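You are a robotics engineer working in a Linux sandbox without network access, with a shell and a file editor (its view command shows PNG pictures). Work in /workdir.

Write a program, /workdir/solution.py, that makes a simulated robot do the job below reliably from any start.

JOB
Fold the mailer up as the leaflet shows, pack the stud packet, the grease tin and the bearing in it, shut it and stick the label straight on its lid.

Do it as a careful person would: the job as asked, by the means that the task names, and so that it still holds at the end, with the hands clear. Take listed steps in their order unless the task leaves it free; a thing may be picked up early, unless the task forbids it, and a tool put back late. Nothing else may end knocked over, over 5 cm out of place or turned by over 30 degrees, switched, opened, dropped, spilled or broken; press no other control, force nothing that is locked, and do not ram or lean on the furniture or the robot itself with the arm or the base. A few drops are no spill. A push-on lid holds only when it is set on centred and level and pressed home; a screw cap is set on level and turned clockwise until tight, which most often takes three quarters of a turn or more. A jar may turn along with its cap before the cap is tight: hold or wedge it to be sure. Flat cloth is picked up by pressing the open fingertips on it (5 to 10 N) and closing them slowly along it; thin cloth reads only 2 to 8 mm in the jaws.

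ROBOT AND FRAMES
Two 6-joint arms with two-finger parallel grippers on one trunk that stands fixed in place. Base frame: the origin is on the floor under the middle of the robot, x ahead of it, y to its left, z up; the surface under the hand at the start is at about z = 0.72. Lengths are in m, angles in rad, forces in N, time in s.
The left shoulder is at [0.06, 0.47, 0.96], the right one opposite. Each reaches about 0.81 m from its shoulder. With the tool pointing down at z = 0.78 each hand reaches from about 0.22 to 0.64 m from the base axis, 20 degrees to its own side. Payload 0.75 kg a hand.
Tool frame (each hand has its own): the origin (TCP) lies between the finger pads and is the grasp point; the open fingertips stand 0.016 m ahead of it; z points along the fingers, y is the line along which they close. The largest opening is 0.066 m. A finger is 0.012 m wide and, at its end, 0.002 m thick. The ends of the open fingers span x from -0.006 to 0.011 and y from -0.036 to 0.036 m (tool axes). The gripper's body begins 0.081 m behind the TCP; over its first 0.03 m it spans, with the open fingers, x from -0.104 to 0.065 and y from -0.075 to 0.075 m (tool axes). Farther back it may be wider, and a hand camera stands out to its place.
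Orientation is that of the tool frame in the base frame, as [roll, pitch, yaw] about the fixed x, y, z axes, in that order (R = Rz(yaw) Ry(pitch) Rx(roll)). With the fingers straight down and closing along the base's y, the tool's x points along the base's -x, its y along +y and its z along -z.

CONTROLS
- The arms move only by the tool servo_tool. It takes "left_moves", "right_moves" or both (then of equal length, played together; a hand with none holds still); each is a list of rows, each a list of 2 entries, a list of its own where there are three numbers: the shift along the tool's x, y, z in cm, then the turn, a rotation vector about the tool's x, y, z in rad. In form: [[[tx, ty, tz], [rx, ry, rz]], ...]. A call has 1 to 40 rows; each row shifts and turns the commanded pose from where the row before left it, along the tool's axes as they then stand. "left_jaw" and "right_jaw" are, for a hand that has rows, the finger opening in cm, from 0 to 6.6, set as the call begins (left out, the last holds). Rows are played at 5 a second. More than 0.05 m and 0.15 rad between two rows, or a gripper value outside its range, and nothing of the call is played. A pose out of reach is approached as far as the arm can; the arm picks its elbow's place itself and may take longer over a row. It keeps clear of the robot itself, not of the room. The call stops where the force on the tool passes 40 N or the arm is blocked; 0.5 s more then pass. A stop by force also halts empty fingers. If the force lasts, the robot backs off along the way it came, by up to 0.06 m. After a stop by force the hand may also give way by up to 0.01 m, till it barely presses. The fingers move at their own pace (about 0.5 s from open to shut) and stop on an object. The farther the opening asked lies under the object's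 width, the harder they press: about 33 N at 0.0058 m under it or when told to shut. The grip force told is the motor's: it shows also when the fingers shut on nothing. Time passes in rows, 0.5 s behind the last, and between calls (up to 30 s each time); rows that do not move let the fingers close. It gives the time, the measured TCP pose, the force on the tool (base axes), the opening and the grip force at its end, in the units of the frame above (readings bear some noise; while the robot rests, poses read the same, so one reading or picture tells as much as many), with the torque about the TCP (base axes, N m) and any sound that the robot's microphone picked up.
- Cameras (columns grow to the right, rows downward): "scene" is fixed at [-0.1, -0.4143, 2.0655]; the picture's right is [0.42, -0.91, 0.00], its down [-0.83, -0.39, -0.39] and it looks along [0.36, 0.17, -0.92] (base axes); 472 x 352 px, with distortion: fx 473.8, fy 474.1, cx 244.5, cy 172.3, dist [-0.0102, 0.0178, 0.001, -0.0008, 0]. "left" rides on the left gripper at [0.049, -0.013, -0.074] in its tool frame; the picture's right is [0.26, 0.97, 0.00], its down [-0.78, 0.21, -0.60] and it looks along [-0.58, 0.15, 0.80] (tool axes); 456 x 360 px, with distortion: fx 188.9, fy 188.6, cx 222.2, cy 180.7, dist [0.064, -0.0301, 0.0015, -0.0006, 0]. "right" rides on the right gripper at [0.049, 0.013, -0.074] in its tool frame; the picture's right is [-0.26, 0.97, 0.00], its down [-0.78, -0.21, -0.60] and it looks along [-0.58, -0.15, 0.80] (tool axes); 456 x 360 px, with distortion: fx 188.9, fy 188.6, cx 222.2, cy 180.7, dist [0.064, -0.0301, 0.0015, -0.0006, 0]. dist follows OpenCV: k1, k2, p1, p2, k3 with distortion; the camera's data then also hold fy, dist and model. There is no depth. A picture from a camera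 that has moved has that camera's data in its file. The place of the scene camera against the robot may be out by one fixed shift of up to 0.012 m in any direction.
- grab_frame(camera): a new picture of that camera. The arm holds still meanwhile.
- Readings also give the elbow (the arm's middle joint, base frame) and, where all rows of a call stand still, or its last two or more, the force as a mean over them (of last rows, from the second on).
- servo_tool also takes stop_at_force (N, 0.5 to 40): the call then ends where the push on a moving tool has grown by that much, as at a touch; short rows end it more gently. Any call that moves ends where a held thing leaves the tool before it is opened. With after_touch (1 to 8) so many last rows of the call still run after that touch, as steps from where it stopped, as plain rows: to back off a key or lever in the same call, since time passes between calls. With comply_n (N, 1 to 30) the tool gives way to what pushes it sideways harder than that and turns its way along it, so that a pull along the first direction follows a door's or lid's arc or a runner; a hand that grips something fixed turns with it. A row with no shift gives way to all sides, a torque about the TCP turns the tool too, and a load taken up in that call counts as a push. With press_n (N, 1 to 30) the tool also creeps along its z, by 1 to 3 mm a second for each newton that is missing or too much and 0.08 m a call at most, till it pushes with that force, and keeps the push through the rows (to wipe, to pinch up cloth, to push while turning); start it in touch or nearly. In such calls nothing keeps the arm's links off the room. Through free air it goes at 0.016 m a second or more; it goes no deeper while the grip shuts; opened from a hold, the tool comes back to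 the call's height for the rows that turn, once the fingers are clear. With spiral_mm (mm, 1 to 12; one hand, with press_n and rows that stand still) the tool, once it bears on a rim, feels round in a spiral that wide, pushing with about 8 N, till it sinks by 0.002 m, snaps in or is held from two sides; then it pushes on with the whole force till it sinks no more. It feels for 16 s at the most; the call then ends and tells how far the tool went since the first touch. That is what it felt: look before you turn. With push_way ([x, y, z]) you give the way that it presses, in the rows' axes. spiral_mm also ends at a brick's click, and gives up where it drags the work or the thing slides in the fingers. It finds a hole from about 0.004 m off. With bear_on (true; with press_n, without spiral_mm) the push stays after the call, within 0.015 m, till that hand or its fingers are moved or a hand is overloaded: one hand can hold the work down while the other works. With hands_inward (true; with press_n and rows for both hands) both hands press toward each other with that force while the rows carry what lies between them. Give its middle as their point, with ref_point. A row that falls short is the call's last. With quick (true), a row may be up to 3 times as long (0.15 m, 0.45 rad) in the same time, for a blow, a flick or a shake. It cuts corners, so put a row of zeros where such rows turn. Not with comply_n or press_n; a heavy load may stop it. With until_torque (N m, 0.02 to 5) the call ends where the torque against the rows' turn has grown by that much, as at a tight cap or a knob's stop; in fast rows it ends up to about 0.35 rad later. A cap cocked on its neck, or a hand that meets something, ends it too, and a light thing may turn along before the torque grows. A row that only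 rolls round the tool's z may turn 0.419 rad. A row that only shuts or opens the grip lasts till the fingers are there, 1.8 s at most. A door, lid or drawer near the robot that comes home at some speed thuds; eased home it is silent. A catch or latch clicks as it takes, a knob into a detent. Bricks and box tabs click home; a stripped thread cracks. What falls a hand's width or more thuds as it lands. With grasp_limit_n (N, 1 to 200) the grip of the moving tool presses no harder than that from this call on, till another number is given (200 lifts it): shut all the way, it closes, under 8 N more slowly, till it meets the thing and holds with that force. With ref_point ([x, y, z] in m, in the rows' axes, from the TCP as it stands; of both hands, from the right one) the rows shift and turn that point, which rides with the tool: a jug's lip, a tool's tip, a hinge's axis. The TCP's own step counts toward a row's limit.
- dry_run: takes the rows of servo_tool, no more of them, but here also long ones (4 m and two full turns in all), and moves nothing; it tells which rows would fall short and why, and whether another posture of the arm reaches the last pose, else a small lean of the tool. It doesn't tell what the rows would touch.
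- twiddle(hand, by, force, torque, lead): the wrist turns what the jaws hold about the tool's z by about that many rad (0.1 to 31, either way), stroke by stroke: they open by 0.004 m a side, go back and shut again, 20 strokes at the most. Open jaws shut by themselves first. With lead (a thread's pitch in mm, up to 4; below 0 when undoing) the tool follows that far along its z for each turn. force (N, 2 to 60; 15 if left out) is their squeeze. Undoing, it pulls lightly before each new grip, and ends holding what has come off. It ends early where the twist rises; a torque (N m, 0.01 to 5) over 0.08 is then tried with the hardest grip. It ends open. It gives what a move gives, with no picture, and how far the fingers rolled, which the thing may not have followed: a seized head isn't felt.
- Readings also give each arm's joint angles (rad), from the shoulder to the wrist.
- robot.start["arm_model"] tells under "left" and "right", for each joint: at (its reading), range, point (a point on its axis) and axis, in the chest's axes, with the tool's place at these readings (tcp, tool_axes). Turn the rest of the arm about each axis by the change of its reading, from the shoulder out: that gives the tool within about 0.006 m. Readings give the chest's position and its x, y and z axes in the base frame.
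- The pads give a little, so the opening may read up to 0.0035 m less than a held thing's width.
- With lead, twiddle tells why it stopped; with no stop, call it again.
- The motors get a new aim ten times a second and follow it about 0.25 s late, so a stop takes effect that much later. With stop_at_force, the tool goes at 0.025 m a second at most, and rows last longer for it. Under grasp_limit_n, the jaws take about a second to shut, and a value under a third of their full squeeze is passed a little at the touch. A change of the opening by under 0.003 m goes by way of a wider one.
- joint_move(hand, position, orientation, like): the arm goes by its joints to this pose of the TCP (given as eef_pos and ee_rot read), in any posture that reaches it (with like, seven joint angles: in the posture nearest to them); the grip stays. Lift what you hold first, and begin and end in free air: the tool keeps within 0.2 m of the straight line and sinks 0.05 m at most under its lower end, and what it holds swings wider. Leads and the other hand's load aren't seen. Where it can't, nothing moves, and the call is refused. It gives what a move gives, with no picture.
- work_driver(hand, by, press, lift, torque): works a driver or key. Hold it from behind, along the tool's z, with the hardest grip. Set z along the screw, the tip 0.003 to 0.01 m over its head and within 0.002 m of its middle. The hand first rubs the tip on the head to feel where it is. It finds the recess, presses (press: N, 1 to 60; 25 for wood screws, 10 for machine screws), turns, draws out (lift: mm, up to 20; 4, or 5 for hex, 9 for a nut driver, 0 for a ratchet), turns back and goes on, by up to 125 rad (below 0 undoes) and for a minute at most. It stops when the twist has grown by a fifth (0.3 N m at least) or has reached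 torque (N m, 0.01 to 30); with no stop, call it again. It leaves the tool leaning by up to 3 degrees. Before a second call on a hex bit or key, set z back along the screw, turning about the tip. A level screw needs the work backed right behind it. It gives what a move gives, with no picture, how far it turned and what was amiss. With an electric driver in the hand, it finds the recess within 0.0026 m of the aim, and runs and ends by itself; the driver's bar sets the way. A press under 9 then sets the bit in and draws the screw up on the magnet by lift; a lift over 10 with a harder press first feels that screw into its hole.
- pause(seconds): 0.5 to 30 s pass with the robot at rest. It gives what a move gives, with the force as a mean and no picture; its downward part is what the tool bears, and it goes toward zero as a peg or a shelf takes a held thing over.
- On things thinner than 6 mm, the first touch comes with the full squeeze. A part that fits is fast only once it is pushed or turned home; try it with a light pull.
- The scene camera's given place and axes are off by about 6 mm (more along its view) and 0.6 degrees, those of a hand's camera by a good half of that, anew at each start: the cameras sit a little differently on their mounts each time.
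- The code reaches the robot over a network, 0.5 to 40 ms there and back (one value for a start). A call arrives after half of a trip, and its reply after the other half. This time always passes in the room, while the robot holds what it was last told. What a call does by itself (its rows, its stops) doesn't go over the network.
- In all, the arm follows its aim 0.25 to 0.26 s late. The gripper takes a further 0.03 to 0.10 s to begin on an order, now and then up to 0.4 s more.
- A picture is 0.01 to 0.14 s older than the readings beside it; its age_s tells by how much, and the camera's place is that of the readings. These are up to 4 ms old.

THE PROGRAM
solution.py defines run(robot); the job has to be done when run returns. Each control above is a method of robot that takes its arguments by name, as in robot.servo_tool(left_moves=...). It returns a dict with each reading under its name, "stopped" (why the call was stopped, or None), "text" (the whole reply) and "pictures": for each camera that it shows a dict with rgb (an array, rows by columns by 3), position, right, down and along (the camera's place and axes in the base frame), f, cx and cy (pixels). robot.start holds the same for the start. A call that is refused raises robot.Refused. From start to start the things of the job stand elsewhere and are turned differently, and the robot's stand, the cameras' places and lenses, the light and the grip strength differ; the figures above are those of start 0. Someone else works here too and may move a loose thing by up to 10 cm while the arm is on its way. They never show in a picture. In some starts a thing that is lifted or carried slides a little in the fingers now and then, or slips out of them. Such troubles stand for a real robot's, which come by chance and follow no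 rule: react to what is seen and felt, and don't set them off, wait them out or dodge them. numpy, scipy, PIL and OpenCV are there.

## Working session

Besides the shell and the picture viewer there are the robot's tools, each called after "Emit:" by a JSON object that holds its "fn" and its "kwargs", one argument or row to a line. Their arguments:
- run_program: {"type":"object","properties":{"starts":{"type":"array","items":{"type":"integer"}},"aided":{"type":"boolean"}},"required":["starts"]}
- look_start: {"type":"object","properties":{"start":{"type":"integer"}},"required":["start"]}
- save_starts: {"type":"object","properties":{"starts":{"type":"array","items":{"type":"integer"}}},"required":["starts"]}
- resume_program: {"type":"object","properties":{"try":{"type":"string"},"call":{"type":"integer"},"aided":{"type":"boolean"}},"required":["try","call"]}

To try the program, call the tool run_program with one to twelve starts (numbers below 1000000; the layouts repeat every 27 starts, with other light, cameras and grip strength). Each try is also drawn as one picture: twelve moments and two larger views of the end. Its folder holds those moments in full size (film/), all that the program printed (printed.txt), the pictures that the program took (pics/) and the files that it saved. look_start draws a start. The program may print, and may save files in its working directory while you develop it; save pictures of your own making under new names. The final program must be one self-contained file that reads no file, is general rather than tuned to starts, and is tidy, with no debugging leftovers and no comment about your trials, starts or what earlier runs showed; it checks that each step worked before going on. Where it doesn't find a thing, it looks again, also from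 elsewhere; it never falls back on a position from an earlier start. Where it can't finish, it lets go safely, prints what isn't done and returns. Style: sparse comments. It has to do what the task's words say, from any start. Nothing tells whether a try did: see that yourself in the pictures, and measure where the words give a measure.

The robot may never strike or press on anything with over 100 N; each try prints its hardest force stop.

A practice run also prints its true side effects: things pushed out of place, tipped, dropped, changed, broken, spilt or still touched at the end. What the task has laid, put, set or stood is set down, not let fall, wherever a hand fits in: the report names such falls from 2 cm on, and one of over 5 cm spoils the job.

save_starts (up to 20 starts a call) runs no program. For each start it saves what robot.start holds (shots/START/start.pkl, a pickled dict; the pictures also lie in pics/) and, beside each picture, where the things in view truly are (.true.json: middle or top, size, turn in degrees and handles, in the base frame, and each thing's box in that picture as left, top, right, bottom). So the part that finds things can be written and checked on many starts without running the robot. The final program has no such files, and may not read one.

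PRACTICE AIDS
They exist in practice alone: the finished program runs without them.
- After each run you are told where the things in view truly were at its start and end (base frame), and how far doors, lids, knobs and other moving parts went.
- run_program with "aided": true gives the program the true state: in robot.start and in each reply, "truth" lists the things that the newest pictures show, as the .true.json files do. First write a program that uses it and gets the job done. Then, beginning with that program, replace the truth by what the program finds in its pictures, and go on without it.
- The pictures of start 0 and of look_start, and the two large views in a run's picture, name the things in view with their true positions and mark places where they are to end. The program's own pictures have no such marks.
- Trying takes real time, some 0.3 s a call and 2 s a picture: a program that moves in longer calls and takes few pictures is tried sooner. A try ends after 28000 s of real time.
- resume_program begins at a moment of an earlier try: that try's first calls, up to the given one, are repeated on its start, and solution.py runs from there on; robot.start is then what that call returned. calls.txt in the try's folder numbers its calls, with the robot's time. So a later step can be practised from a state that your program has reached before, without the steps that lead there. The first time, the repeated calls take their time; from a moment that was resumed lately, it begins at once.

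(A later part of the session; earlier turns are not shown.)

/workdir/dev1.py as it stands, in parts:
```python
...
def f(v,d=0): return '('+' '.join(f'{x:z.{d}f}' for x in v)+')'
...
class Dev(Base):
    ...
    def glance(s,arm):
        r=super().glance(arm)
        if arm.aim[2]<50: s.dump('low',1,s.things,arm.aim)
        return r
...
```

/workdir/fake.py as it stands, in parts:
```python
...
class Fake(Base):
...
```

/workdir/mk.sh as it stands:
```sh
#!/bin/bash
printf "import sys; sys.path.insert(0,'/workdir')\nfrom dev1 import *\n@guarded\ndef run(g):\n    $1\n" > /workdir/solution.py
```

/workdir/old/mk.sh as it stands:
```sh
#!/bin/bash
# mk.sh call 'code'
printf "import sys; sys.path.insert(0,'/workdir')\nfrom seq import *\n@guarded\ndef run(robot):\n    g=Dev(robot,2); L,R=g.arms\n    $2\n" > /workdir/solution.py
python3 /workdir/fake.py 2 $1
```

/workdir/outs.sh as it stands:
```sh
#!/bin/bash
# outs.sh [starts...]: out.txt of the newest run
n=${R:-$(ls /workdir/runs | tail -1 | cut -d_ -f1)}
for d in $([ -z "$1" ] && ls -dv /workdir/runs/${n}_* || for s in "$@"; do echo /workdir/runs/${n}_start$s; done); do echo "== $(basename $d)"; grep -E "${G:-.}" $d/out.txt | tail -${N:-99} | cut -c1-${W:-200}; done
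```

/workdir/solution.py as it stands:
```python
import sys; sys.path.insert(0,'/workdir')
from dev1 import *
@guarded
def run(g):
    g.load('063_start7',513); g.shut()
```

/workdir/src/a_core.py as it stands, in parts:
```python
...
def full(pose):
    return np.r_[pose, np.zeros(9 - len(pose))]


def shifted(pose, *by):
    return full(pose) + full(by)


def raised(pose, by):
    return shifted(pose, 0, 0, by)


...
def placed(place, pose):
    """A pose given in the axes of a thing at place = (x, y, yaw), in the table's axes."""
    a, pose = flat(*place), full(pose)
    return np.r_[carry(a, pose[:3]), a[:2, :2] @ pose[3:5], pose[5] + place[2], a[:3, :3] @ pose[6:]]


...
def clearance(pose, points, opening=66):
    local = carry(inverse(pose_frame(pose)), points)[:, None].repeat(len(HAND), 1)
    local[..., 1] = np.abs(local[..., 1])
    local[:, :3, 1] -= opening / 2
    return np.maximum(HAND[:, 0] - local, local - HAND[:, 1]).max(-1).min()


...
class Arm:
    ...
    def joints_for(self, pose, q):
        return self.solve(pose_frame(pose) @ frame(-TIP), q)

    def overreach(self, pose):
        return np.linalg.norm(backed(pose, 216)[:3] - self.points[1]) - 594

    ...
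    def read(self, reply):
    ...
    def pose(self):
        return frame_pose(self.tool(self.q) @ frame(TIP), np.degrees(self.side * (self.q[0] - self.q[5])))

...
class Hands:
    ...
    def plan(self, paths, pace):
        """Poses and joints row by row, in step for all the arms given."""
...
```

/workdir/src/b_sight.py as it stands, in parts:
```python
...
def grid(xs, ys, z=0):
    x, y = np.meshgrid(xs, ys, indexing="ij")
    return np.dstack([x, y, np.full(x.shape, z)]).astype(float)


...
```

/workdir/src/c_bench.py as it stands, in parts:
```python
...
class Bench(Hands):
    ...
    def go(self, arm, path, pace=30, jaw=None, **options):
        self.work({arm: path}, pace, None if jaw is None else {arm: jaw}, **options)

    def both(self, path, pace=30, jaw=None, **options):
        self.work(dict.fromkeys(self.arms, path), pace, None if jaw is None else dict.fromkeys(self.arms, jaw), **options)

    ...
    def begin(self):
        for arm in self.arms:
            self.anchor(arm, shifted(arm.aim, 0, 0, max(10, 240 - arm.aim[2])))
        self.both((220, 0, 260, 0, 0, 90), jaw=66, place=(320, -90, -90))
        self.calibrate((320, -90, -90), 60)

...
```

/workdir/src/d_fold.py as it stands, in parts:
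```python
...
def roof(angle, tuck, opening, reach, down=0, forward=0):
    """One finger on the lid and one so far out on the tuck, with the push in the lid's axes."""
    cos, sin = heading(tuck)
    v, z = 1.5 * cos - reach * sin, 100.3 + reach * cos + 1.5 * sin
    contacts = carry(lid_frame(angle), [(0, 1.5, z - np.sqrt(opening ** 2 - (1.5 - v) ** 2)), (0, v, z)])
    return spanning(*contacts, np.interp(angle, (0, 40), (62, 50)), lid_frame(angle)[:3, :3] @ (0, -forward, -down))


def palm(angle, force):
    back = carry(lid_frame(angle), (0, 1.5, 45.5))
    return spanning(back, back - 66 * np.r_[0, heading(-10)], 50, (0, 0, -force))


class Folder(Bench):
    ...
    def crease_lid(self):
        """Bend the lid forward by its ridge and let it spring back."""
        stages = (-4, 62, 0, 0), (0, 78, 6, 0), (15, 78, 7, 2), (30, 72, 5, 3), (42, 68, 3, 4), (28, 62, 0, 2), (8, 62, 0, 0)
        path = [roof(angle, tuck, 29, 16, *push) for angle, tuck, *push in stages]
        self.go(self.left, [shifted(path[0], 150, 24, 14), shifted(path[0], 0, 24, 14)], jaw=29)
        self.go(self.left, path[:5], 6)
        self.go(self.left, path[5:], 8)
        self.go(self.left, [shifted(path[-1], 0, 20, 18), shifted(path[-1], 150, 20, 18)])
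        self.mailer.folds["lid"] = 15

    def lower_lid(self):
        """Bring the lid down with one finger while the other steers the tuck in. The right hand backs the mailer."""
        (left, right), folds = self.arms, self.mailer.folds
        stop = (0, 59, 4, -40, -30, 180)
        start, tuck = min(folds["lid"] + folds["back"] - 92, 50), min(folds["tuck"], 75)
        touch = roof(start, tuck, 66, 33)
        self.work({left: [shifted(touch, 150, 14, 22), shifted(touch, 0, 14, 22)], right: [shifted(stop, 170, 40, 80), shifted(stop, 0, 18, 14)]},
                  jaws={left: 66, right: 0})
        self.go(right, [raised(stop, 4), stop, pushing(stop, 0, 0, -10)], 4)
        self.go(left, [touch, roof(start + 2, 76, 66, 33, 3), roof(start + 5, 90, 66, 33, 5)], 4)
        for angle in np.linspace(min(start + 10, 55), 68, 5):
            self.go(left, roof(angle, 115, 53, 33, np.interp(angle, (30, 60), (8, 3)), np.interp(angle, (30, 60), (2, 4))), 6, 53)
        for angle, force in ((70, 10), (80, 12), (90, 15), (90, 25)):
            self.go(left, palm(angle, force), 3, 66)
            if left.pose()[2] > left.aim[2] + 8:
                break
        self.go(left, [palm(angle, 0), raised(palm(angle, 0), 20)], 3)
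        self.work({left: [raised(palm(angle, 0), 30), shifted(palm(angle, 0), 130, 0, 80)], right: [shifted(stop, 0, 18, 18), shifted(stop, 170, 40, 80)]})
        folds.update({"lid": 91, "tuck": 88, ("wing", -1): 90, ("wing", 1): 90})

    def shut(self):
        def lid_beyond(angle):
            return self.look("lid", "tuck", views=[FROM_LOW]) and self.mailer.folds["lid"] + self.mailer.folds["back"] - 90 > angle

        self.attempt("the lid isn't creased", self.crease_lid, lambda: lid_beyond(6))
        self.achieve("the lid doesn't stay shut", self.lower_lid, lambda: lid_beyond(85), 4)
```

```bash
cd /workdir && cat src/e_pack.py src/f_label.py src/g_job.py dev1.py dry.py fake.py
```

```text
from d_fold import *

WIDTHS = {"grease tin": 45, "bearing": 42, "stud packet": 36}
THING_VIEWS = [(270, 70, 205), (430, 70, 205), (430, 250, 205), (270, 250, 205), (480, 380, 190), (350, 160, 190), (250, 350, 190),
               (430, -100, 205), (270, -100, 205), (235, 160, 190), (235, 10, 190), (480, 160, 170), (350, 300, 170)]
PARKING = [(582, 250), (582, 315), (582, 380)]
RELAYS = {"left": [(x, y) for x in (470, 400) for y in (270, 200)], "right": [(x, y) for x in (330, 400) for y in (10, 80)]}
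# Where each thing is set down in the mailer, in the left hand's axes, and the v at which it passes the rim.
BERTHS = {"grease tin": (-22, -2, -20), "bearing": (-10, -23, -20), "stud packet": (29, -2, -11)}
UPRIGHT = (0, 8, 270)


def bounds(x, y):
    """Points on the wall and on the part of the table that is someone else's; both lie beyond a thing at x, y."""
    wall, line = max(WALL_X, x + 28), max(350, y + 50 if x < 520 else 0)
    blocks = ([wall], range(-300, 481, 15), 260), (range(500, 650, 15), [480], 260), (range(200, 490, 12), np.arange(line, 440, 12), 60)
    return np.vstack([grid(xs, ys, z).reshape(-1, 3) for xs, ys, top in blocks for z in range(15, top, 20)])


def footprint(name):
    if name == "stud packet":
        return grid(np.linspace(-35, 35, 11), np.linspace(-18, 18, 6), 14).reshape(-1, 3)
    return np.array([(*(radius * heading(angle)), 14) for radius in (8, 15, 22) for angle in range(0, 360, 15)])


class Packer(Folder):
    def obstacles(self, name):
        card = np.vstack([carry(a, panel.points) for a, panel in zip(self.mailer.frames(), PANELS.values())])
        others = [carry(flat(*self.things[other]), footprint(other)) for other in WIDTHS if other != name]
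        return np.vstack([STAND, bounds(*self.things[name][:2]), card[card[:, 2] > 10], *others])

    def stances(self, arm, point, leans, obstacles, z=5, opening=66):
        """Poses of the hand round a point on the table, each with the cost of its being cramped and its lean."""
        away = bearing(point - arm.points[1, :2])
        for spin in away + np.arange(-140, 141, 10):
            for lean in leans:
                pose = full((*point, z, *(lean * heading(spin)), spin))
                if arm.overreach(pose) < 0:
                    room = min(clearance(backed(pose, by), obstacles, opening) for by in (0, 40))
                    if room > -3:
                        yield 4 * max(12 - room, 0), lean, pose

    def feasible(self, arm, path, obstacles, opening=66):
        try:
            return all(q[4] > 0.19 and clearance(pose, obstacles, opening) > -3 for pose, q in self.plan({arm: poses(path)}, 30)[arm][2:])
        except Failed:
            return False

    def choose_grasp(self, name, leans, arms):
        x, y, yaw = self.things[name]
        obstacles, options = self.obstacles(name), []
        for arm in arms:
            for cost, lean, pose in self.stances(arm, (x, y), leans, obstacles):
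                askew = abs(wrap(pose[5] - yaw, 180)) * (name == "stud packet")
                if askew < 28:
                    options.append((cost + askew + abs(lean - leans[0]) + abs(pose[5] - arm.aim[5]) / 15 + 80 * (arm is self.right), arm, lean, pose))
        for _, arm, lean, pose in sorted(options, key=lambda option: option[0]):
            if self.feasible(arm, self.route(arm, backed(pose, 90)) + [pose], obstacles):
                return arm, lean, pose
        return None

    def rake(self, name):
        """Draw a thing that can't be grasped toward the open table under the shut fingertips."""
        way = unit((400, 0.7 * self.things[name][1] - 30) - self.things[name][:2])
        point, obstacles = self.things[name][:2] + 8 * way, self.obstacles(name)
        options = [(cost + lean, arm, pose, easing) for arm in self.arms for easing in (0.3, 0.2, 0)
                   for cost, lean, pose in self.stances(arm, point, range(0, 60, 4), obstacles, 16, 0)]
        for _, arm, pose, easing in sorted(options, key=lambda option: option[0]):
            end = shifted(pose, *(65 * way), 0, *(-easing * pose[3:5]))
            if self.feasible(arm, self.route(arm, raised(end, 60)) + [raised(pose, 15), pose, end], obstacles, 0):
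                self.travel(arm, raised(end, 60), 0)
                self.move({arm: [raised(pose, 15), pose, pushing(pose, 0, 0, -8), pushing(end, *(3 * way), -8), end, raised(end, 60)]}, 6)
                self.things[name] = self.things[name] + (*(65 * way), 0)
                return
        raise Failed(f"the {name} can't be reached")

    def holding(self, arm, name):
        return -8 < arm.opening - WIDTHS[name] < 4

    def close_in(self, arm, name, grasp):
        """Bring the open fingers down round a thing, looking on the way. Tells whether it has stayed in its place."""
        self.travel(arm, backed(grasp, 90))
        for distance in (24, 0, 0):
            before, seen = self.things[name], name in self.glance(arm)
            grasp = np.r_[self.things[name][:2], grasp[2:]]
            if not seen or np.abs(wrap(self.things[name] - before)).max() > 9 or not self.feasible(arm, grasp, STAND):
                self.move({arm: backed(arm.aim, max(85 - arm.aim[2], 0))}, 15)
                if not seen:
                    self.find_things(name)
                return False
            self.move({arm: backed(grasp, distance)}, 15)
        return True

    def pick(self, name, leans, arms):
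        """Grasp a thing. Tells the hand and its lean."""
        for _ in range(7):
            choice = self.choose_grasp(name, leans, arms)
            if not choice:
                self.rake(name)
                continue
            arm, lean, grasp = choice
            if self.close_in(arm, name, grasp):
                self.grip(arm, 0)
                if not self.holding(arm, name):
                    raise Failed(f"the {name} isn't in the fingers")
                return arm, lean
        raise Failed(f"the {name} isn't where it was seen")

    def bear(self, arm, name, path):
        """Carry a thing along a path. On trouble go back the same way, down to where it was taken up if it is still held."""
        path = [arm.aim] + path
        try:
            self.move({arm: path[1:]}, 17)
            if not self.holding(arm, name):
                raise Failed(f"the {name} has slipped out")
        except Failed:
            reached = np.argmin([np.linalg.norm((pose - arm.aim)[:3]) for pose in path])
            self.move({arm: path[not self.holding(arm, name):max(reached, 2)][::-1]}, 17)
            raise

    def find_things(self, *names):
        self.survey(names, THING_VIEWS, (-300, 450))

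    def glance(self, arm):
        shot, = self.shoot(arm)
        return [name for name in WIDTHS if self.notice_again(shot, name)]

    def free_spots(self, name, spots):
        return [spot for spot in spots if all(np.linalg.norm(self.things[other][:2] - spot) > 58 for other in WIDTHS if other != name)]

    def strays(self):
        """The things that lie in the way, those nearest to the parking spots first."""
        names = [name for name in WIDTHS if self.things[name][0] < 570 or self.things[name][1] < 235]
        return sorted(names, key=lambda name: np.linalg.norm(PARKING - self.things[name][:2], axis=1).min())

    def park(self, name):
        arm, lean = self.pick(name, (0, -15, -30, 12, 22, 30, 38, 45), self.arms)
        obstacles, start, options = self.obstacles(name), raised(arm.aim, 25), []
        for spot in self.free_spots(name, PARKING + RELAYS[arm.name]):
            for cost, _, pose in self.stances(arm, spot, [lean], obstacles):
                cost += abs(pose[5] - start[5]) / 15 + max(lean - abs(pose[5] + 20) / 2, 0) + 200 * (spot not in PARKING)
                options.append((cost + (abs(wrap(pose[5] - 30, 180)) / 3 - pose[1] / 10) * (name == "stud packet"), pose))
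        for _, pose in sorted(options, key=lambda option: option[0]):
            gate = np.minimum(pose[:2], (520, 270))
            path = [start, np.r_[gate, raised(pose, 25)[2:]], raised(pose, 25), raised(pose, 1)]
            away = [backed(pose, 90), (gate[0], pose[1], 125, 0, 0, pose[5])]
            if self.feasible(arm, path + away, obstacles):
                self.bear(arm, name, path)
                self.grip(arm, 66)
                self.things[name] = pose[[0, 1, 5]]
                self.move({arm: away})
                if name not in self.glance(arm):
                    self.find_things(name)
                return
        raise Failed(f"there is no room to put the {name} aside")

    def clear_table(self):
        self.find_things(*WIDTHS)
        for _ in range(12):
            if not self.strays():
                return
            try:
                self.park(self.strays()[0])
            except Failed:
                self.recover()
                self.find_things(*WIDTHS)
        raise Failed("there is no room to fold the mailer")

    def berth(self, name):
        """Where a thing lies in the mailer, in the left hand's axes, or None if it lies outside."""
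        u, v = relative(self.mailer.place, self.things[name][:2])[:2]
        return (-u, v) if abs(u) < 80 and abs(v) < 50 else None

    def put_in(self, name):
        """Set a thing down in the mailer, clear of the others and of where the wings and the tuck will come down."""
        def way_in(u, v):
            return [(170, -42, 90, 0, 28, 270), (u, -42, 90, 0, 28, 270), (u, entry - 3, 88, 0, 30, 270), (u, entry, 52, 0, 28, 270),
                    (u, min(v, entry + 4), 32, 0, 18, 270), (u, v, 10, *UPRIGHT)]

        left, (u, v, entry) = self.left, BERTHS[name]
        self.retire(self.right)
        if self.berth(name):
            self.go(left, way_in(*np.clip(self.berth(name), (-36, -24), (36, 6))), 16, WIDTHS[name] + 14)
            self.grip(left, 0)
            self.go(left, [(u, v, 14, *UPRIGHT), (u, v, 10, *UPRIGHT)], 8)
        else:
            self.pick(name, (-8, 0, -15, 8), [left])
            lifted = raised(left.aim, 25)
            clear = np.r_[max(lifted[0] - 30, 340), min(lifted[1], self.mailer.place[1] + 230), lifted[2:]]
            way = [(225, 60, 30, 0, 0, 250), (190, -30, 30, *UPRIGHT)] + way_in(u, v)
            self.bear(left, name, [lifted, clear] + [placed(self.mailer.place, mirrored(pose)) for pose in way])
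            self.wait(0.5)
        if name == "bearing":
            self.go(left, (-22, -19, 12, *UPRIGHT))
            u, v = -22, -19
        self.grip(left, WIDTHS[name] + 6)
        if name == "grease tin":
            self.go(left, [(u, v, 28, *UPRIGHT), (u, -32, 28, *UPRIGHT)], 10)
            self.go(left, [(u, -32, 10, *UPRIGHT), (u, 7, 10, 0, 14, 270), (u, -10, 12, *UPRIGHT)], 8, 24)
        self.go(left, [(u, min(v, -5), 24, *UPRIGHT)] + way_in(u, v)[-2:0:-1], 15)

    def packed(self, name):
        left = self.left
        self.go(left, [(np.clip(-relative(self.mailer.place, left.aim)[0], 0, 200), -50, 110, 0, 25, 270), (0, -50, 110, 0, 25, 270)], jaw=66)
        shot, = self.shoot(left)
        self.go(left, (170, -50, 140, 0, 20, 270))
        self.look()
        score, place = spot(shot, name, (-66, 66), (-36, 36), flat(*self.mailer.place) @ frame(19 * Z))
        if score < 0.65:
            return False
        self.things[name] = placed(self.mailer.place, (*place[:2], 0, 0, 0, place[2]))[[0, 1, 5]]
        u, v = self.berth(name)
        return {"grease tin": u < -12 and v > 18, "bearing": u < -11}.get(name, True)

    def pack(self):
        for name in WIDTHS:
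            self.attempt(f"the {name} isn't packed", lambda: self.put_in(name), lambda: self.packed(name), 6)
from e_pack import *

LABEL_VIEWS = [(270, -400, 260), (270, -500, 260), (350, -330, 230), (350, -560, 230), (230, -450, 220)]
LABEL_U, LABEL_V, LID_Z = 20, -1, 62
PINCH = np.array([16, -29, 1.0])


class Labeller(Bench):
    def find_label(self):
        self.survey(["label"], LABEL_VIEWS, (-680, -200))

    def measure_label(self):
        """The height of the label on the feeder, with its place seen from close above."""
        for _ in range(4):
            before = self.things["label"]
            self.travel(self.right, placed(before, (0, -10, 150, 0, 0, 90)))
            shot, = self.shoot(self.right)
            if not self.notice_again(shot, "label"):
                self.find_label()
                continue
            self.things["label"], height, share = fit_label(shot, self.things["label"], frame(HEIGHTS["label"] * Z))
            if share > 0.6 and np.abs(self.things["label"] - before).max() < 20:
                return HEIGHTS["label"] + height
        raise Failed("the label wasn't seen clearly")

    def label_grasp(self, height):
        """A pinch on the label's free corner, from the side, swung over the feeder as far as the robot's stand demands."""
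        square = full((*PINCH, -50, 0, 90))
        for angle in range(0, 46, 5):
            grasp = swung(square, PINCH, pose_frame(square)[:3, 1], angle)
            if min(clearance(placed(self.things["label"], shifted(grasp, u, 0, height)), STAND, 16) for u in (0, 22)) > 6:
                break
        return grasp

    def peel(self):
        right, height = self.right, self.measure_label()
        grasp, place = self.label_grasp(height), self.things["label"]
        pinch = raised(grasp, height)
        self.go(right, [shifted(pinch, 25, 0, 70), shifted(pinch, 22)], 12, 16, place=place)
        self.settle(right, 1)
        self.go(right, pinch, 4, place=place)
        self.grip(right, 0)
        self.go(right, raised(pinch, 15), 2, place=place)
        self.go(right, [shifted(pinch, 0, 8, 40), shifted(pinch, 0, 10, 80)], 3.5, place=place)
        return grasp

    def label_on(self, plane):
        """The place of the peeled label on a plane in the mailer's axes, by the left camera."""
        shot, = self.shoot(self.left)
        plane = flat(*self.mailer.place) @ plane
        score, place = spot(shot, "peeled label", (-30, 30), (-30, 30), plane)
        return fit_label(shot, place, plane)[0] if score > 0.5 else None

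    def lay_label(self):
        left, right = self.arms
        laying = shifted(swung(self.peel(), PINCH, V, 20), LABEL_U - 1, LABEL_V, LID_Z - 1)
        self.go(right, shifted(laying, 170, 0, 110), 15)
        self.work({right: [raised(laying, 60), raised(laying, 24)], left: (60, 0, 130, -6, 0, 180)}, 12)
        self.settle(right, 1)
        error = self.label_on(frame((LABEL_U, LABEL_V, LID_Z + 15), turn(-V * np.radians(24))))
        if error is None:
            raise Failed("the label isn't in the fingers")
        laying = swung(shifted(laying, 2 - error[0], -error[1]), (LABEL_U, LABEL_V, 0), Z, -error[2])
        self.go(right, raised(laying, 20), 4)
        pin = full((18 - LABEL_U, LABEL_V, LID_Z, -25, 0, 180))
        self.go(right, raised(laying, 8), 2)
        self.go(left, raised(pin, 30), jaw=0)
        self.go(left, [pin, pushing(pin, 0, 0, -5)], 4)
        self.go(right, raised(laying, 11), jaw=8)
        self.go(right, shifted(laying, 25, 0, 11), 2)
        self.go(right, [shifted(laying, 50, 0, 40), shifted(laying, 150, 0, 90)])
        self.go(left, raised(pin, 15), 5)

    def press_label(self):
        for u in (-17, 0, 17):
            dab = full((-LABEL_U - u, LABEL_V, LID_Z, -12, 0, 180))
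            for opening in (0, 32, 62):
                self.go(self.left, raised(dab, 14), jaw=opening)
                self.go(self.left, [dab] + [pushing(dab, 0, 0, -8)] * 5 + [dab, raised(dab, 14)], 5)

    def label_error(self):
        self.travel(self.left, placed(self.mailer.place, mirrored((10, 0, 140, -12, 0, 180))))
        return self.label_on(frame((LABEL_U, LABEL_V, LID_Z)))

    def label(self):
        self.achieve("the label isn't on the lid", self.lay_label, lambda: self.label_error() is not None)
        self.press_label()
        error = self.label_error()
        if error is None or np.any(np.abs(error) > (10, 10, 5)):
            raise Failed("the label isn't straight on the lid")
from f_label import *


class Job(Packer, Labeller):
    def prepare(self):
        self.begin()
        self.find_label()
        feeder = carry(flat(*self.things["label"]), (0, 45, 0))
        self.clear_table()
        self.look()
        self.bring_to(np.array([386, np.clip(feeder[1] + 420, 25, 80), -90]))
        self.calibrate(self.station, 0)

    def fold(self):
        self.raise_walls()
        self.fold_ears(self.right)
        self.fold_ears(self.left)
        self.lock_side(self.right, self.hold_ears)
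        self.lock_side(self.left, self.hold_side)
        self.fold_flaps()


def run(robot):
    job = Job(robot)
    steps = {"making room": job.prepare, "folding": job.fold, "packing": job.pack, "shutting": job.shut, "labelling": job.label}
    try:
        for name in list(steps):
            steps[name]()
            del steps[name]
    except Failed as reason:
        print(f"Not done: {', '.join(steps)} ({reason}).")
        job.recover()
    with suppress(Failed):
        job.both(raised(WATCH, 50), jaw=66, place=job.station)
"""dev harness: logging, truth comparison and checkpoints around the real classes"""
import sys,pickle,re,os,glob,json,traceback,time,importlib,copy; sys.path.insert(0,'/workdir/src')
TOP=sorted(glob.glob('/workdir/src/[a-z]_*.py'))[-1].split('/')[-1][:-3]
globals().update(vars(importlib.import_module(TOP))|{'__name__':'dev1'})
np.set_printoptions(suppress=True,precision=1,linewidth=200)
def f(v,d=0): return '('+' '.join(f'{x:z.{d}f}' for x in v)+')'
NAMES={'front':'front wall','back':'back wall','lid':'lid','tuck':'tuck flap'}
for s_,w_ in ((1,'right'),(-1,'left')):
    for k_,n_ in (('front ear','front ear'),('back ear','back ear'),('wing','lid wing'),('outer','outer wall'),('top','wall top'),('inner','inner wall')): NAMES[k_,s_]=w_+' '+n_
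short=lambda n:''.join(w[0] for w in n.split())
Base=globals().get('Job',Folder)
class Tap:
    def __init__(s,robot): s.r=robot; s.start=robot.start; s.Refused=robot.Refused; s.n=0; s.T={}; s.new={}; s.note(robot.start)
    def note(s,r): s.new={t['name']:t for t in r.get('truth',[])}; s.T.update(s.new); [t.update(n=s.n) for t in s.new.values()]
    def __getattr__(s,k):
        def call(**a):
            s.n+=1; r=getattr(s.r,k)(**a); s.note(r); return r
        return call
class Dev(Base):
    G=np.zeros(2); cheat=False
    def __init__(s,robot):
        sys.stdout=open('out.txt','w',buffering=1); s.log=open('log.txt','w',buffering=1); s.shown={}; tap=Tap(robot)
        if robot.start['time']<.5: super().__init__(tap)
        s.robot=tap
    def save(s,name):
        d={k:v for k,v in vars(s).items() if k not in ('robot','log','reply','last')}
        for sh,*_ in s.sightings: sh.rgb=sh.card=None
        print('ck',s.robot.n,name,file=s.log)
        pickle.dump((d,s.robot.n,s.robot.T),open(f'ck_{s.robot.n:04d}_{name}.pkl','wb'))
    def load(s,run,call):
        d,s.robot.n,T=pickle.load(open(glob.glob(f'/workdir/runs/{run}*/ck_{call:04d}_*.pkl')[0],'rb')); vars(s).update(d); s.reply=s.robot.start; s.robot.T={**T,**s.robot.T}; s.shown={}
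    def say(s,*a): print(*a); print(*a,file=s.log)
    def true(s,n):
        t=s.robot.T.get(n); return np.r_[np.array(t['centre'][:2])*1000+s.G,t['yaw']] if t else np.full(3,np.nan)
    def changes(s):
        o=[]
        if 'mailer' in s.robot.new:
            d=relative(s.mailer.place,np.r_[s.true('mailer')[:2],0,0,0,s.true('mailer')[2]])[[0,1,5]]; d[2]=wrap(d[2]); t=s.robot.T['mailer']['tilt']; o.append('M'+f(d)+(f't{t}' if t else ''))
        for n,t in sorted(s.robot.new.items()):
            if 'now' in t and n.startswith('mailer') and abs(t['now']-s.shown.get(n,0))>1.5: s.shown[n]=t['now']; o.append(short(n[7:])+f"={t['now']:.0f}")
        for n in WIDTHS:
            if (t:=s.robot.new.get(n)) and np.abs(np.subtract(p:=(*np.array(t['centre'])*1000,t['yaw']/2,t['tilt']),s.shown.get(n,0))).max()>3: s.shown[n]=p; o.append(n[:2]+f((*p[:2],p[2]-720,t['yaw']))+(f"t{t['tilt']}" if t['tilt'] else ''))
        return ' '.join(o)
    def call(s,control,**k):
        r=super().call(control,**k); B=s.mailer.place
        print(f"#{s.robot.n}",*[f"{a.name[0].upper()}{f(relative(B,a.aim)[:3])} e{f((relative(B,a.pose())-relative(B,a.aim))[:3])} F{f(a.force@flat(*B)[:3,:3])}"+(f" o{a.opening:.0f}" if .5<a.opening<65 else '') for a in s.arms if a.name+'_moves' in k],s.changes(),r.get('heard') or '',file=s.log)
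        if r['stopped'] or 'short' in r['text']: s.say(f'  !#{s.robot.n}',(r['stopped'] or r['text'][r['text'].find('short')-60:])[:150])
        return r
    def adjust(s,sg):
        r=super().adjust(sg); n=len(sg)*6; print('  adjust',len(sg),'rms',round(float(np.sqrt(np.mean(r[:n]**2))),2),'prior',round(float(np.sqrt(np.mean(r[n:]**2))),2),s.changes(),file=s.log); return r
    def calibrate(s,*a):
        super().calibrate(*a); s.G=np.nan_to_num(s.G+(s.mailer.place-s.true('mailer'))[:2]); s.say('cal',f(s.mailer.place,1),'gauge',f(s.G,1))
    def shoot(s,*a):
        r=super().shoot(*a); s.last=getattr(s,'last',[])[-5:]+r; return r
    def dump(s,kind,n,*extra):
        S=[copy.copy(x) for x in s.last[-n:]]
        for x in S: x.given=x.camera(); x.arm=None; x.rgb=np.float16(x.rgb); x.card=np.int8(x.card)
        pickle.dump((S,s.robot.T,set(s.robot.new),s.G,*extra),open(f'{kind}_{s.robot.n:04d}.pkl','wb'))
    def look(s,*h,**k):
        before=copy.deepcopy(s.mailer); m=s.mailer; SH.clear(); n0=s.robot.n
        try: r=super().look(*h,**k)
        except Failed:
            if not s.cheat: raise
            r=s.last
        finally:
            s.dump('look',len(k.get('arms') or s.arms)*(1+len(k.get('views',()))),before,h); T={n:t['now'] if (t:=s.robot.T.get('mailer '+w)) and t['n']>n0+1 else np.nan for n,w in NAMES.items()}; old=getattr(s,'told',dict.fromkeys(T,0)); s.told={n:m.folds[n] if np.isnan(T[n]) else T[n] for n in T}
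            s.say(f'look#{s.robot.n} t{s.reply["time"]:.0f}',f(SH,2),f(m.place),'e'+f(wrap(m.place-s.true('mailer'))),*[f'{short(NAMES[n])} {s.told[n]:.0f}'+'?'*int(np.isnan(T[n]))+(f'/{m.folds[n]:.0f}' if abs(T[n]-m.folds[n])>3 else '') for n in T if n in h or abs(T[n]-m.folds[n])>7 or abs(s.told[n]-old[n])>4])
        if s.cheat:
            m.folds.update({n:a for n,a in T.items() if abs(a-m.folds[n])>4})
            if np.abs(wrap(m.place-s.true('mailer'))).max()>3: m.place=s.true('mailer')
        s.save('look'); return r
    def notice(s,shot,name,*a):
        r=super().notice(shot,name,*a)
        if r:
            e=wrap(s.things[name]-s.true(name))[:3 if name in YAWS else 2]; print('notice',name,f(s.things[name]),f(e),f(SC[-1:],2),file=s.log)
            if np.abs(e).max()>15: s.say('  notice',name,f(s.things[name]),'e',f(e))
        return r
    def glance(s,arm):
        r=super().glance(arm)
        if arm.aim[2]<50: s.dump('low',1,s.things,arm.aim)
        return r
    def close_in(s,arm,n,g):
        r=super().close_in(arm,n,g)
        if not r: s.say(f'  again#{s.robot.n}',n,f(s.things[n]))
        return r
    def rel(s,n):
        t=s.robot.T.get(n)
        return n[:2]+f(relative(s.true('mailer'),np.r_[s.true(n)[:2],t['centre'][2]*1000-720,0,0,t['yaw']])[[0,1,2,5]])+(f"t{t['tilt']}" if t['tilt'] else '') if t else ''
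    def packed(s,n):
        r=super().packed(n); s.say('  packed',n,r,*[s.rel(k) for k in WIDTHS]); return r
    def label_on(s,p):
        r=super().label_on(p); s.dump('label',1,p,s.mailer); s.say(f'label#{s.robot.n}',r,s.rel('label'),s.robot.T.get('label',{}).get('foot_top_z','')); return r
    def park(s,n):
        super().park(n); s.say(f'  parked#{s.robot.n}',n,f(s.things[n])); s.save('park')
    def recover(s):
        e=sys.exc_info()[1]; s.say(f'RECOVER#{s.robot.n}',repr(e)[:150],[x.name+':'+str(x.lineno) for x in traceback.extract_tb(e.__traceback__) if x.name not in ('go','work','move','achieve','<lambda>')] if e else ''); super().recover()
SH=[]; Mailer.fixed=frozenset()
def _spy(cls,name,fn):
    old=getattr(cls,name)
    def new(*a,**k): r=old(*a,**k); fn(r); return r
    setattr(cls,name,new)
_spy(Mailer,'fit',SH.append)
import c_bench; SC=[]; _spy(c_bench,'spot',lambda r:SC.append(r[0]))
def guarded(fn):
    def run(robot):
        g=Dev(robot)
        try: fn(g)
        except Exception as e: g.say('EXC',repr(e),[(x.name,x.lineno) for x in traceback.extract_tb(e.__traceback__)][1:])
    return run
from fake import *
for st in map(int,sys.argv[2:]) if sys.argv[2:] else range(27):
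    g=Fake(st); t=time.time()
    try:
        g.prepare()
        if sys.argv[1]=='all': g.fold()
        else: g.mailer.folds.update(back=87,front=87,tuck=64)
        g.pack(); g.shut(); g.label(); g.both(raised(WATCH, 50))
    except (SystemExit,Failed) as e: print('EXC',e)
    print(st,*g.notes,round(time.time()-t)); g.report()
"""ideal robot for dry runs: reach, joint rates, room clearance, swept volume"""
import sys; sys.path.insert(0,'/workdir')
from dev1 import *
import off,lay
ROOMP=np.vstack([grid([STAND_X],np.arange(-600,601,10),z).reshape(-1,3) for z in (53,73,93,113)])
WALLP=np.vstack([grid([655],np.arange(-600,601,20),z).reshape(-1,3) for z in range(0,300,20)])
NEIGH=np.vstack([grid(range(230,491,10),range(350,500,10),z).reshape(-1,3) for z in (15,30,45)])
import e_pack; e_pack.spot=lambda *a:(1,np.zeros(3))
class Fake(Base):
    def __init__(s,st):
        class R: start=off.start(st); Refused=KeyError
        super().__init__(R); s.T=lay.truth(st); s.rows=0; s.trace=[]; s.n=0; s.pics=0; s.notes=[]
    def call(s,control,**k):
        s.n+=1; s.clicks+=1; s.rows+=2.5+max(len(k.get(h+'_moves',[])) for h in ('left','right'))+5*k.get('seconds',0)
        for a in s.arms:
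            a.q=a.aim_q
            if a.name+'_jaw' in k: a.opening={5:59.5,0:38}.get(k[a.name+'_jaw'],10*k[a.name+'_jaw'])
        s.reply={'stopped':None,'text':''}; return s.reply
    def move(s,paths,pace=30,jaws=None,**k):
        who='/'.join(x.name for x in traceback.extract_stack()[1:-1] if x.name not in ('go','work','both','achieve','step','<lambda>','grip','shoot','attempt','in_place','fold'))
        for a,j in (jaws or {}).items(): a.jaw=j
        if paths:
            try: pl=s.plan({a:poses(p) for a,p in paths.items()},pace)
            except Failed as e: print('FAIL',who,e); raise
            for a,rows in pl.items():
                q0=a.aim_q
                for p,q in rows: s.trace.append((who,a.name,p,q,np.abs(q-q0).max(),getattr(a,'jaw',66))); q0=q
        return super().move(paths,pace,jaws,**k)
    def shoot(s,*a): s.pics+=len(a); return [None]
    def look(s,*h,**k):
        m=s.mailer; m.hunt=m.gauge=lambda *a:None; m.fit=lambda *a:1
        return super().look(*h,**k)
    def calibrate(s,place,lift):
        for v in VIEWS: s.both(raised(v,lift),place=place)
        if lift: s.mailer.place=lay.xy(s.T['mailer'])
    def notice(s,shot,name,xs,ys):
        if name not in s.things: s.things[name]=lay.xy(s.T[name])
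        return True
    def measure_label(s): s.travel(s.right, placed(s.things['label'], (0, -10, 150, 0, 0, 90))); return 75
    def label_on(s,p): return np.zeros(3)
    def recover(s): traceback.print_exc(limit=0); raise SystemExit
    def packed(s,n): super().packed(n); return True
    def pick(s,n,l,a): r=super().pick(n,l,a); s.notes.append(n[:2]+r[0].name[0]+f((r[1],r[0].aim[5]))); return r
    def park(s,n): super().park(n); s.notes.append('>'+f(s.things[n][1:]))
    def report(s):
        W={}
        for who,h,p,q,d,j in s.trace: W.setdefault((who,h),[]).append((clearance(p,STAND,j),clearance(p,WALLP,j),clearance(p,NEIGH,j),np.degrees(q[4]),175-np.degrees(np.abs(q[[3,5]]).max()),-np.degrees(d),np.degrees(q[2])))
        for k,v in W.items():
            m=np.min(v,0)
            if (m<(4,8,0,13,12,-30,20)).any(): print(k,f(m))
        print('time',s.rows/5,'calls',s.n,'pics',s.pics)
```

```bash
cd /workdir && cat > t_stop.py <<'E'
from fake import *
g=Fake(7); g.begin(); g.mailer.place=LID_STATION.copy()
g.both(WATCH)
box=np.vstack([grid(np.arange(-90,91,5),[53],z).reshape(-1,3) for z in range(20,165,5)]+[grid([90],np.arange(-53,54,5),z).reshape(-1,3) for z in range(5,63,5)])
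table=grid(np.arange(-100,400,6),np.arange(-50,200,6),0).reshape(-1,3)
R=[]
for u in (20,50,70):
 for lx in range(-70,-19,10):
  for ly in range(-30,1,5):
   for sp in (0,90,135,180,225,270):
    p=full((u,60,4,lx,ly,sp))
    cb=clearance(p,box,0); ct=clearance(raised(p,2),table[np.hypot(*(table[:,:2]-p[:2]).T)>25],0)
    if cb<-6 or ct<0: continue
    try: pl=g.plan({g.right:[placed(g.mailer.place,shifted(p,100,20,80)),placed(g.mailer.place,shifted(p,0,18,14)),placed(g.mailer.place,p)]},30)[g.right]
    except Failed: continue
    q=np.degrees([x[1] for x in pl]); R.append((u,lx,ly,sp,round(cb),round(ct),round(q[:,4].min()),round(q[:,4].max())))
print(np.degrees(g.right.limits))
for r in R: print(r)
E
python3 t_stop.py | head -70; for r in 068 069 070; do R=$r ./outs.sh | tail -12 | cut -c1-180; done
```

```text
[[-175.  175.]
 [-104.   70.]
 [   2.  178.]
 [-175.  175.]
 [-105.  126.]
 [-175.  175.]]
(70, -50, -20, 90, -5, 0, 50, 70)
(70, -50, -15, 90, -6, 4, 49, 64)
(70, -40, -20, 90, -6, 4, 50, 70)
(70, -40, -20, 180, -4, 1, 52, 70)
(70, -40, -15, 180, -5, 3, 51, 64)
(70, -40, -15, 225, -5, 2, 50, 63)
(70, -40, -10, 225, -6, 2, 49, 57)
(70, -30, -15, 270, -2, 5, 50, 66)
(70, -30, -10, 270, -5, 7, 50, 59)
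(70, -20, -10, 270, -5, 9, 50, 68)
RECOVER#556 Failed('stopped in row 1 (left hand): the force on the tool passed its limit at 42 N (the readings are from after the stop); the commanded pose is now ['in_place:76', '
look#572 t1061 (0.95) (353 54 -98) e(0 -1 1) l 4 tf 71 rfe 89/73 rwt 82/65 lfe 90/81
look#581 t1075 (0.96) (393 61 -93) e(-1 0 1) l 8? rfe 72? rwt 82/66 lfe 89/80 llw 95/87
  !#593 stopped in row 1 (left hand): the force on the tool passed its limit at 45 N (the readings are from after the stop); the commanded pose is now the mea
RECOVER#593 Failed('stopped in row 1 (left hand): the force on the tool passed its limit at 45 N (the readings are from after the stop); the commanded pose is now ['in_place:76', '
look#609 t1115 (0.92) (365 61 -96) e(0 0 0) l 4 tf 61 rfe 89/70 rwt 81/65 lfe 89/79 llw 95/87
look#618 t1129 (0.93) (395 51 -99) e(0 0 1) bw 85? tf 70? rfe 69? rwt 81/66 lfe 90/78 llw 95/86
look#627 t1142 (0.95) (387 52 -90) e(0 0 1) fw 90? rfe 89/68 rwt 81/64 lfe 77? llw 95/85
  !#639 stopped in row 1 (left hand): the force on the tool passed its limit at 43 N (the readings are from after the stop); the commanded pose is now the mea
RECOVER#639 Failed('stopped in row 1 (left hand): the force on the tool passed its limit at 43 N (the readings are from after the stop); the commanded pose is now ['in_place:76', '
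look#655 t1183 (0.96) (362 52 -93) e(1 -1 1) bw 91? l 6 tf 62 rfe 89/66 rwt 81/63 lfe 89/72 llw 95/86
EXC Failed("the lid doesn't stay shut") [('run', 5), ('shut', 417), ('attempt', 78), ('achieve', 173)]
== 069_start7
look#531 t1004 (0.96) (380 52 -89) e(0 0 1) bw 92? l 34? rfe 89/73 rwt 82/65 lfe 89/81 lwt 79/71
look#552 t1034 (0.88) (402 51 -96) e(1 0 0) l 51 tf 30/105 rfe 89/72 rwt 82/65 lfe 89/81 lwt 79/71
look#573 t1063 (0.89) (411 51 -98) e(0 -1 0) l 53 tf 33/102 rfe 89/71 rwt 82/65 lfe 89/79 lwt 79/71
look#594 t1093 (0.87) (423 49 -101) e(-1 0 1) l 53? tf 25/101 rfe 89/70 rwt 82/66 lfe 89/78 lwt 79/71
look#615 t1122 (0.89) (429 49 -102) e(0 1 0) l 52? tf 24/99 rfe 89/69 rwt 82/66 lfe 89/76 lwt 79/71
EXC Failed("the lid doesn't stay shut") [('run', 5), ('shut', 437), ('achieve', 173)]
== 070_start7
look#525 t998 (0.96) (378 52 -89) e(0 0 0) bw 91? l 18? tf 62? rfe 89/73 rwt 82/65 lfe 89/81 lwt 79/72
RECOVER#525 Failed("the right hand can't reach [470. -43.  56. -31.  39.  91.]") ['lower_lid:421', 'plan:282']
look#541 t1017 (0.95) (378 52 -88) e(0 0 1) l 17 tf 62 rfe 89/71 rwt 82/64 lfe 89/79
RECOVER#541 Failed("the right hand can't reach [470. -42.  56. -31.  39.  92.]") ['lower_lid:421', 'plan:282']
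look#557 t1037 (0.95) (378 52 -88) e(0 -1 1) l 17? tf 63? rfe 89/69 rwt 82/65 lfe 89/77 llw 95/86
RECOVER#557 Failed("the right hand can't reach [470. -43.  56. -31.  39.  92.]") ['lower_lid:421', 'plan:282']
look#573 t1056 (0.96) (378 52 -88) e(0 -1 1) l 17? tf 63? rfe 89/67 rlw 94/86 rwt 82/65 lfe 89/75 llw 95/85
RECOVER#573 Failed("the right hand can't reach [470. -43.  56. -31.  39.  92.]") ['lower_lid:421', 'plan:282']
look#589 t1076 (0.96) (378 52 -88) e(0 0 1) l 17? tf 63? rfe 89/65 rlw 94/86 rwt 82/65 lfe 89/71 llw 95/85
EXC Failed("the lid doesn't stay shut") [('run', 5), ('shut', 440), ('achieve', 173)]
```

```bash
cd /workdir && cat > t_stop2.py <<'E'
from fake import *
g=Fake(7); g.begin(); g.mailer.place=np.array([378,52,-89.])
g.both(WATCH); a=g.right
stop = (0, 59, 4, -40, -30, 180)
P=[a.aim]+[placed(g.mailer.place,p) for p in (shifted(stop, 170, 40, 80), shifted(stop, 0, 18, 14),stop)]
q=a.aim_q
for A,B in zip(P,P[1:]):
  for p in np.linspace(A,B,6):
    q,m=a.joints_for(p,q); print(f(p[:6]),f(np.degrees(q)),round(m,1),round(a.overreach(p)))
E
python3 t_stop2.py
```

```text
(381 -138 150 0 20 91) (39 19 101 21 49 -64) 0.0 -166
(401 -134 137 -6 24 91) (35 26 94 29 55 -72) 0.0 -143
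(421 -129 124 -12 28 91) (31 33 87 35 61 -78) 0.0 -117
(440 -125 110 -19 32 91) (28 41 78 40 69 -81) 0.0 -89
(460 -121 97 -25 36 91) (25 50 66 44 77 -81) 0.0 -58
(480 -116 84 -31 39 91) (23 60 52 48 86 -79) 0.0 -26
(480 -116 84 -31 39 91) (23 60 52 48 86 -79) 0.0 -26
(475 -82 71 -31 39 91) (27 65 45 49 85 -76) 0.0 -16
(470 -48 58 -31 39 91) (30 70 36 50 85 -71) 4.9 -4
(465 -14 44 -31 39 91) (33 70 25 50 86 -66) 74.1 11
(460 19 31 -31 39 91) (36 70 2 52 103 -40) 207.8 27
(455 53 18 -31 39 91) (38 70 2 50 91 -51) 226.3 45
(455 53 18 -31 39 91) (38 70 2 50 91 -51) 226.3 45
(451 53 15 -31 39 91) (39 70 2 50 93 -48) 227.3 42
(448 53 12 -31 39 91) (39 70 2 50 95 -46) 228.5 40
(444 53 10 -31 39 91) (39 70 2 51 97 -43) 230.2 37
(441 53 7 -31 39 91) (39 70 2 51 100 -40) 232.4 35
(437 53 4 -31 39 91) (39 70 2 51 102 -37) 235.0 33
```

```bash
cd /workdir && cat ed.py && python3 - <<'E'
from ed import *
F='src/d_fold.py'
s=open(F).read()
s=s.replace("(15, 78, 7, 2), (30, 72, 5, 3), (42, 68, 3, 4), (28, 62, 0, 2), (8, 62, 0, 0)","(15, 78, 7, 2), (31, 72, 5, 3), (18, 62, 0, 2), (2, 62, 0, 0)")
a=s.index("    def lower_lid"); b=s.index("    def shut")
s=s[:a]+'''    def lower_lid(self):
        """Bring the lid down with one finger while the other steers the tuck in."""
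        left, folds = self.left, self.mailer.folds
        start, tuck = min(folds["lid"] + folds["back"] - 92, 50), min(folds["tuck"], 75)
        touch = roof(start, tuck, 66, 33)
        self.go(left, [shifted(touch, 150, 14, 22), shifted(touch, 0, 14, 22)], jaw=66)
        self.go(left, [touch, roof(start + 2, 76, 66, 33, 3), roof(start + 5, 90, 66, 33, 5)], 4)
        self.peek()
        for angle in np.linspace(min(start + 10, 55), 68, 5):
            self.go(left, roof(angle, 115, 53, 33, np.interp(angle, (30, 60), (8, 3)), np.interp(angle, (30, 60), (2, 4))), 6, 53)
            self.peek()
        for angle, force in ((70, 10), (80, 12), (90, 15), (90, 25)):
            self.go(left, palm(angle, force), 3, 66)
            self.peek()
            if left.pose()[2] > left.aim[2] + 8:
                break
        self.go(left, [palm(angle, 0), raised(palm(angle, 0), 20)], 3)
        self.go(left, [raised(palm(angle, 0), 30), shifted(palm(angle, 0), 130, 0, 80)])
        folds.update({"lid": 91, "tuck": 88, ("wing", -1): 90, ("wing", 1): 90})

'''+s[b:]
s=s.replace("lambda: lid_beyond(6))","lambda: lid_beyond(4))")
open(F,'w').write(s)
s=open('dev1.py').read()
s=s.replace("    def glance(s,arm):","    def peek(s): s.robot.grab_frame(camera='right')\n    def glance(s,arm):")
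open('dev1.py','w').write(s)
E
./mk.sh "g.load('063_start7',513); g.shut()"; ls runs/063_start25/ck_* runs/063_start18/ck_* | tr '\n' ' ' | sed 's/runs.063_//g'; R=063 N=8 ./outs.sh 18
```

```text
def sub(p,*pairs):
    s=open(p).read()
    for a,b in pairs:
        assert a in s,(p,a); s=s.replace(a,b)
    open(p,'w').write(s)
def cut(p,a,b,new):
    s=open(p).read(); i=s.index(a); j=s.index(b,i+1) if b else len(s); open(p,'w').write(s[:i]+new+s[j:])
start18/ck_0054_park.pkl start18/ck_0064_park.pkl start18/ck_0074_park.pkl start18/ck_0078_look.pkl start18/ck_0086_look.pkl start18/ck_0094_look.pkl start18/ck_0141_look.pkl start18/ck_0154_look.pkl start18/ck_0163_look.pkl start18/ck_0178_look.pkl start18/ck_0200_look.pkl start18/ck_0209_look.pkl start18/ck_0227_look.pkl start18/ck_0245_look.pkl start18/ck_0259_look.pkl start18/ck_0272_look.pkl start18/ck_0285_look.pkl start18/ck_0298_look.pkl start18/ck_0312_look.pkl start18/ck_0320_look.pkl start18/ck_0329_look.pkl start18/ck_0352_look.pkl start18/ck_0367_look.pkl start18/ck_0373_look.pkl start18/ck_0381_look.pkl start18/ck_0408_look.pkl start18/ck_0417_look.pkl start18/ck_0441_look.pkl start18/ck_0461_look.pkl start18/ck_0481_look.pkl start18/ck_0502_look.pkl start18/ck_0518_look.pkl start18/ck_0527_look.pkl start18/ck_0543_look.pkl start18/ck_0563_look.pkl start18/ck_0582_look.pkl start18/ck_0610_look.pkl start18/ck_0619_look.pkl start18/ck_0628_look.pkl start18/ck_0637_look.pkl start18/ck_0659_look.pkl start18/ck_0681_look.pkl start18/ck_0703_look.pkl start25/ck_0054_park.pkl start25/ck_0064_park.pkl start25/ck_0074_park.pkl start25/ck_0078_look.pkl start25/ck_0086_look.pkl start25/ck_0094_look.pkl start25/ck_0102_look.pkl start25/ck_0149_look.pkl start25/ck_0162_look.pkl start25/ck_0171_look.pkl start25/ck_0185_look.pkl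 start25/ck_0207_look.pkl start25/ck_0216_look.pkl start25/ck_0234_look.pkl start25/ck_0252_look.pkl start25/ck_0265_look.pkl start25/ck_0279_look.pkl start25/ck_0287_look.pkl start25/ck_0297_look.pkl start25/ck_0328_look.pkl start25/ck_0343_look.pkl start25/ck_0349_look.pkl start25/ck_0358_look.pkl start25/ck_0389_look.pkl start25/ck_0398_look.pkl start25/ck_0422_look.pkl start25/ck_0442_look.pkl start25/ck_0462_look.pkl start25/ck_0483_look.pkl start25/ck_0503_look.pkl start25/ck_0522_look.pkl start25/ck_0550_look.pkl start25/ck_0559_look.pkl start25/ck_0581_look.pkl start25/ck_0636_look.pkl == 063_start18
look#610 t1115 (0.96) (371 52 -92) e(0 -1 0) bw 90? l 13? tf 59? rfe 68? rwt 84/63 riw 101? lfe 89/79 lbe 90/82 lwt 82/69
look#619 t1129 (0.93) (395 56 -95) e(-1 0 1) tf 75? rwt 84/62 riw 96/101 lfe 89/78 lbe 82? lwt 82/67
look#628 t1141 (0.93) (396 56 -94) e(-1 0 0) rwt 84/61 lfe 90/77 lwt 82/66
look#637 t1154 (0.96) (394 54 -92) e(-1 0 0) rwt 84/62 lfe 89/76 lwt 82/65
look#659 t1187 (0.97) (398 53 -93) e(-1 0 1) l 79? tf 87? rwt 84/63 lfe 89/75 lwt 82/65
look#681 t1220 (0.96) (397 55 -93) e(-1 0 0) l 84? rbe 84? rwt 84/64 lfe 89/73 lbe 89/80 lwt 82/65
look#703 t1254 (0.96) (396 55 -92) e(-1 0 1) l 83? rwt 84/64 lfe 89/71 lbe 89/79 lwt 82/66
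EXC Failed("the lid doesn't stay shut") [('run', 5), ('shut', 387), ('attempt', 76), ('achieve', 172)]
```

Emit:
{"fn": "resume_program", "kwargs": {
  "try": "063_start7",
  "call": 513,
  "aided": true
}}

```text
start 7: the program ran to its end; ended at 1031 s after 43 calls; force stops 0; side effects: none; picture: runs/071_start7/film.png
truly, at the start (base frame, m): mailer middle [0.261, -0.042, 0.721], turned -78.0 degrees; stud packet middle [0.451, 0.242, 0.728], turned 135.0 degrees; mailer inside top [0.265, -0.041, 0.723], turned -78.0 degrees; grease tin middle [0.336, 0.195, 0.728], turned -89.0 degrees; bearing middle [0.57, 0.168, 0.728], turned -55.0 degrees; label middle [0.351, -0.337, 0.795], turned -102.0 degrees; mailer right outer wall middle [0.286, -0.158, 0.721], turned to -0.0 degrees (shut 90.0, open 0.0); mailer right back ear middle [0.362, -0.13, 0.721], turned to 0.0 degrees (shut 90.0, open 0.0); mailer right wall top middle [0.293, -0.192, 0.721], turned to -0.0 degrees (shut 90.0, open 0.0); mailer right inner wall middle [0.3, -0.224, 0.721], turned to -0.0 degrees (shut 90.0, open 0.0); mailer left lid wing middle [0.399, 0.089, 0.721], turned to 0.0 degrees (shut 90.0, open 0.0); mailer left back ear middle [0.317, 0.08, 0.721], turned to 0.0 degrees (shut 90.0, open 0.0); mailer back wall middle [0.341, -0.025, 0.721], turned to -0.0 degrees (shut 90.0, open 0.0); mailer left inner wall middle [0.222, 0.14, 0.721], turned to -0.0 degrees (shut 90.0, open 0.0); mailer right front ear middle [0.205, -0.164, 0.721], turned to -0.0 degrees (shut 90.0, open 0.0); mailer right lid wing middle [0.441, -0.105, 0.721], turned to 0.0 degrees (shut 90.0, open 0.0)
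truly, at the end (base frame, m): label middle [0.351, -0.337, 0.795], turned -102.0 degrees; mailer right wall top middle [0.38, -0.036, 0.783], turned to 81.6 degrees (shut 90.0, open 0.0); mailer left wall top middle [0.378, 0.134, 0.783], turned to 79.5 degrees (shut 90.0, open 0.0); mailer right outer wall middle [0.38, -0.039, 0.752], turned to 89.6 degrees (shut 90.0, open 0.0); mailer left outer wall middle [0.378, 0.138, 0.752], turned to 89.6 degrees (shut 90.0, open 0.0); mailer right inner wall middle [0.38, -0.032, 0.754], turned to 97.6 degrees (shut 90.0, open 0.0); mailer right front ear middle [0.348, -0.036, 0.752], turned to 89.4 degrees (shut 90.0, open 0.0); mailer left inner wall middle [0.378, 0.131, 0.754], turned to 99.8 degrees (shut 90.0, open 0.0); mailer lid middle [0.379, 0.049, 0.78], turned to 91.4 degrees (shut 90.0, open 0.0); mailer back wall middle [0.43, 0.05, 0.752], turned to 91.3 degrees (shut 90.0, open 0.0); mailer tuck flap middle [0.33, 0.049, 0.751], turned to 88.1 degrees (shut 90.0, open 0.0); mailer front wall middle [0.325, 0.049, 0.752], turned to 84.9 degrees (shut 90.0, open 0.0); label feeder middle [0.395, -0.347, 0.757], turned -102.0 degrees; spacer bush middle [0.308, 0.55, 0.731], turned -90.0 degrees; leaflet middle [0.56, -0.48, 0.863], turned -90.0 degrees; punch plate middle [0.208, 0.56, 0.746], turned -90.0 degrees
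truly, parts that move: mailer right outer wall turns from 90 (shut) to 0 (open) degrees: -0 at the start, -0 to 89.6 on the way, 89.6 at the end; mailer right back ear turns from 90 (shut) to 0 (open) degrees: 0 at the start, 0 to 89.5 on the way, 89.5 at the end; mailer right wall top turns from 90 (shut) to 0 (open) degrees: -0 at the start, -0 to 81.9 on the way, 81.6 at the end; mailer right inner wall turns from 90 (shut) to 0 (open) degrees: -0 at the start, -0 to 97.6 on the way, 97.6 at the end; mailer left lid wing turns from 90 (shut) to 0 (open) degrees: 0 at the start, 0 to 94.7 on the way, 94.6 at the end; mailer left back ear turns from 90 (shut) to 0 (open) degrees: 0 at the start, 0 to 89.5 on the way, 89.5 at the end; mailer back wall turns from 90 (shut) to 0 (open) degrees: -0 at the start, -0 to 91.3 on the way, 91.3 at the end; mailer left inner wall turns from 90 (shut) to 0 (open) degrees: -0 at the start, -0 to 99.8 on the way, 99.8 at the end
```

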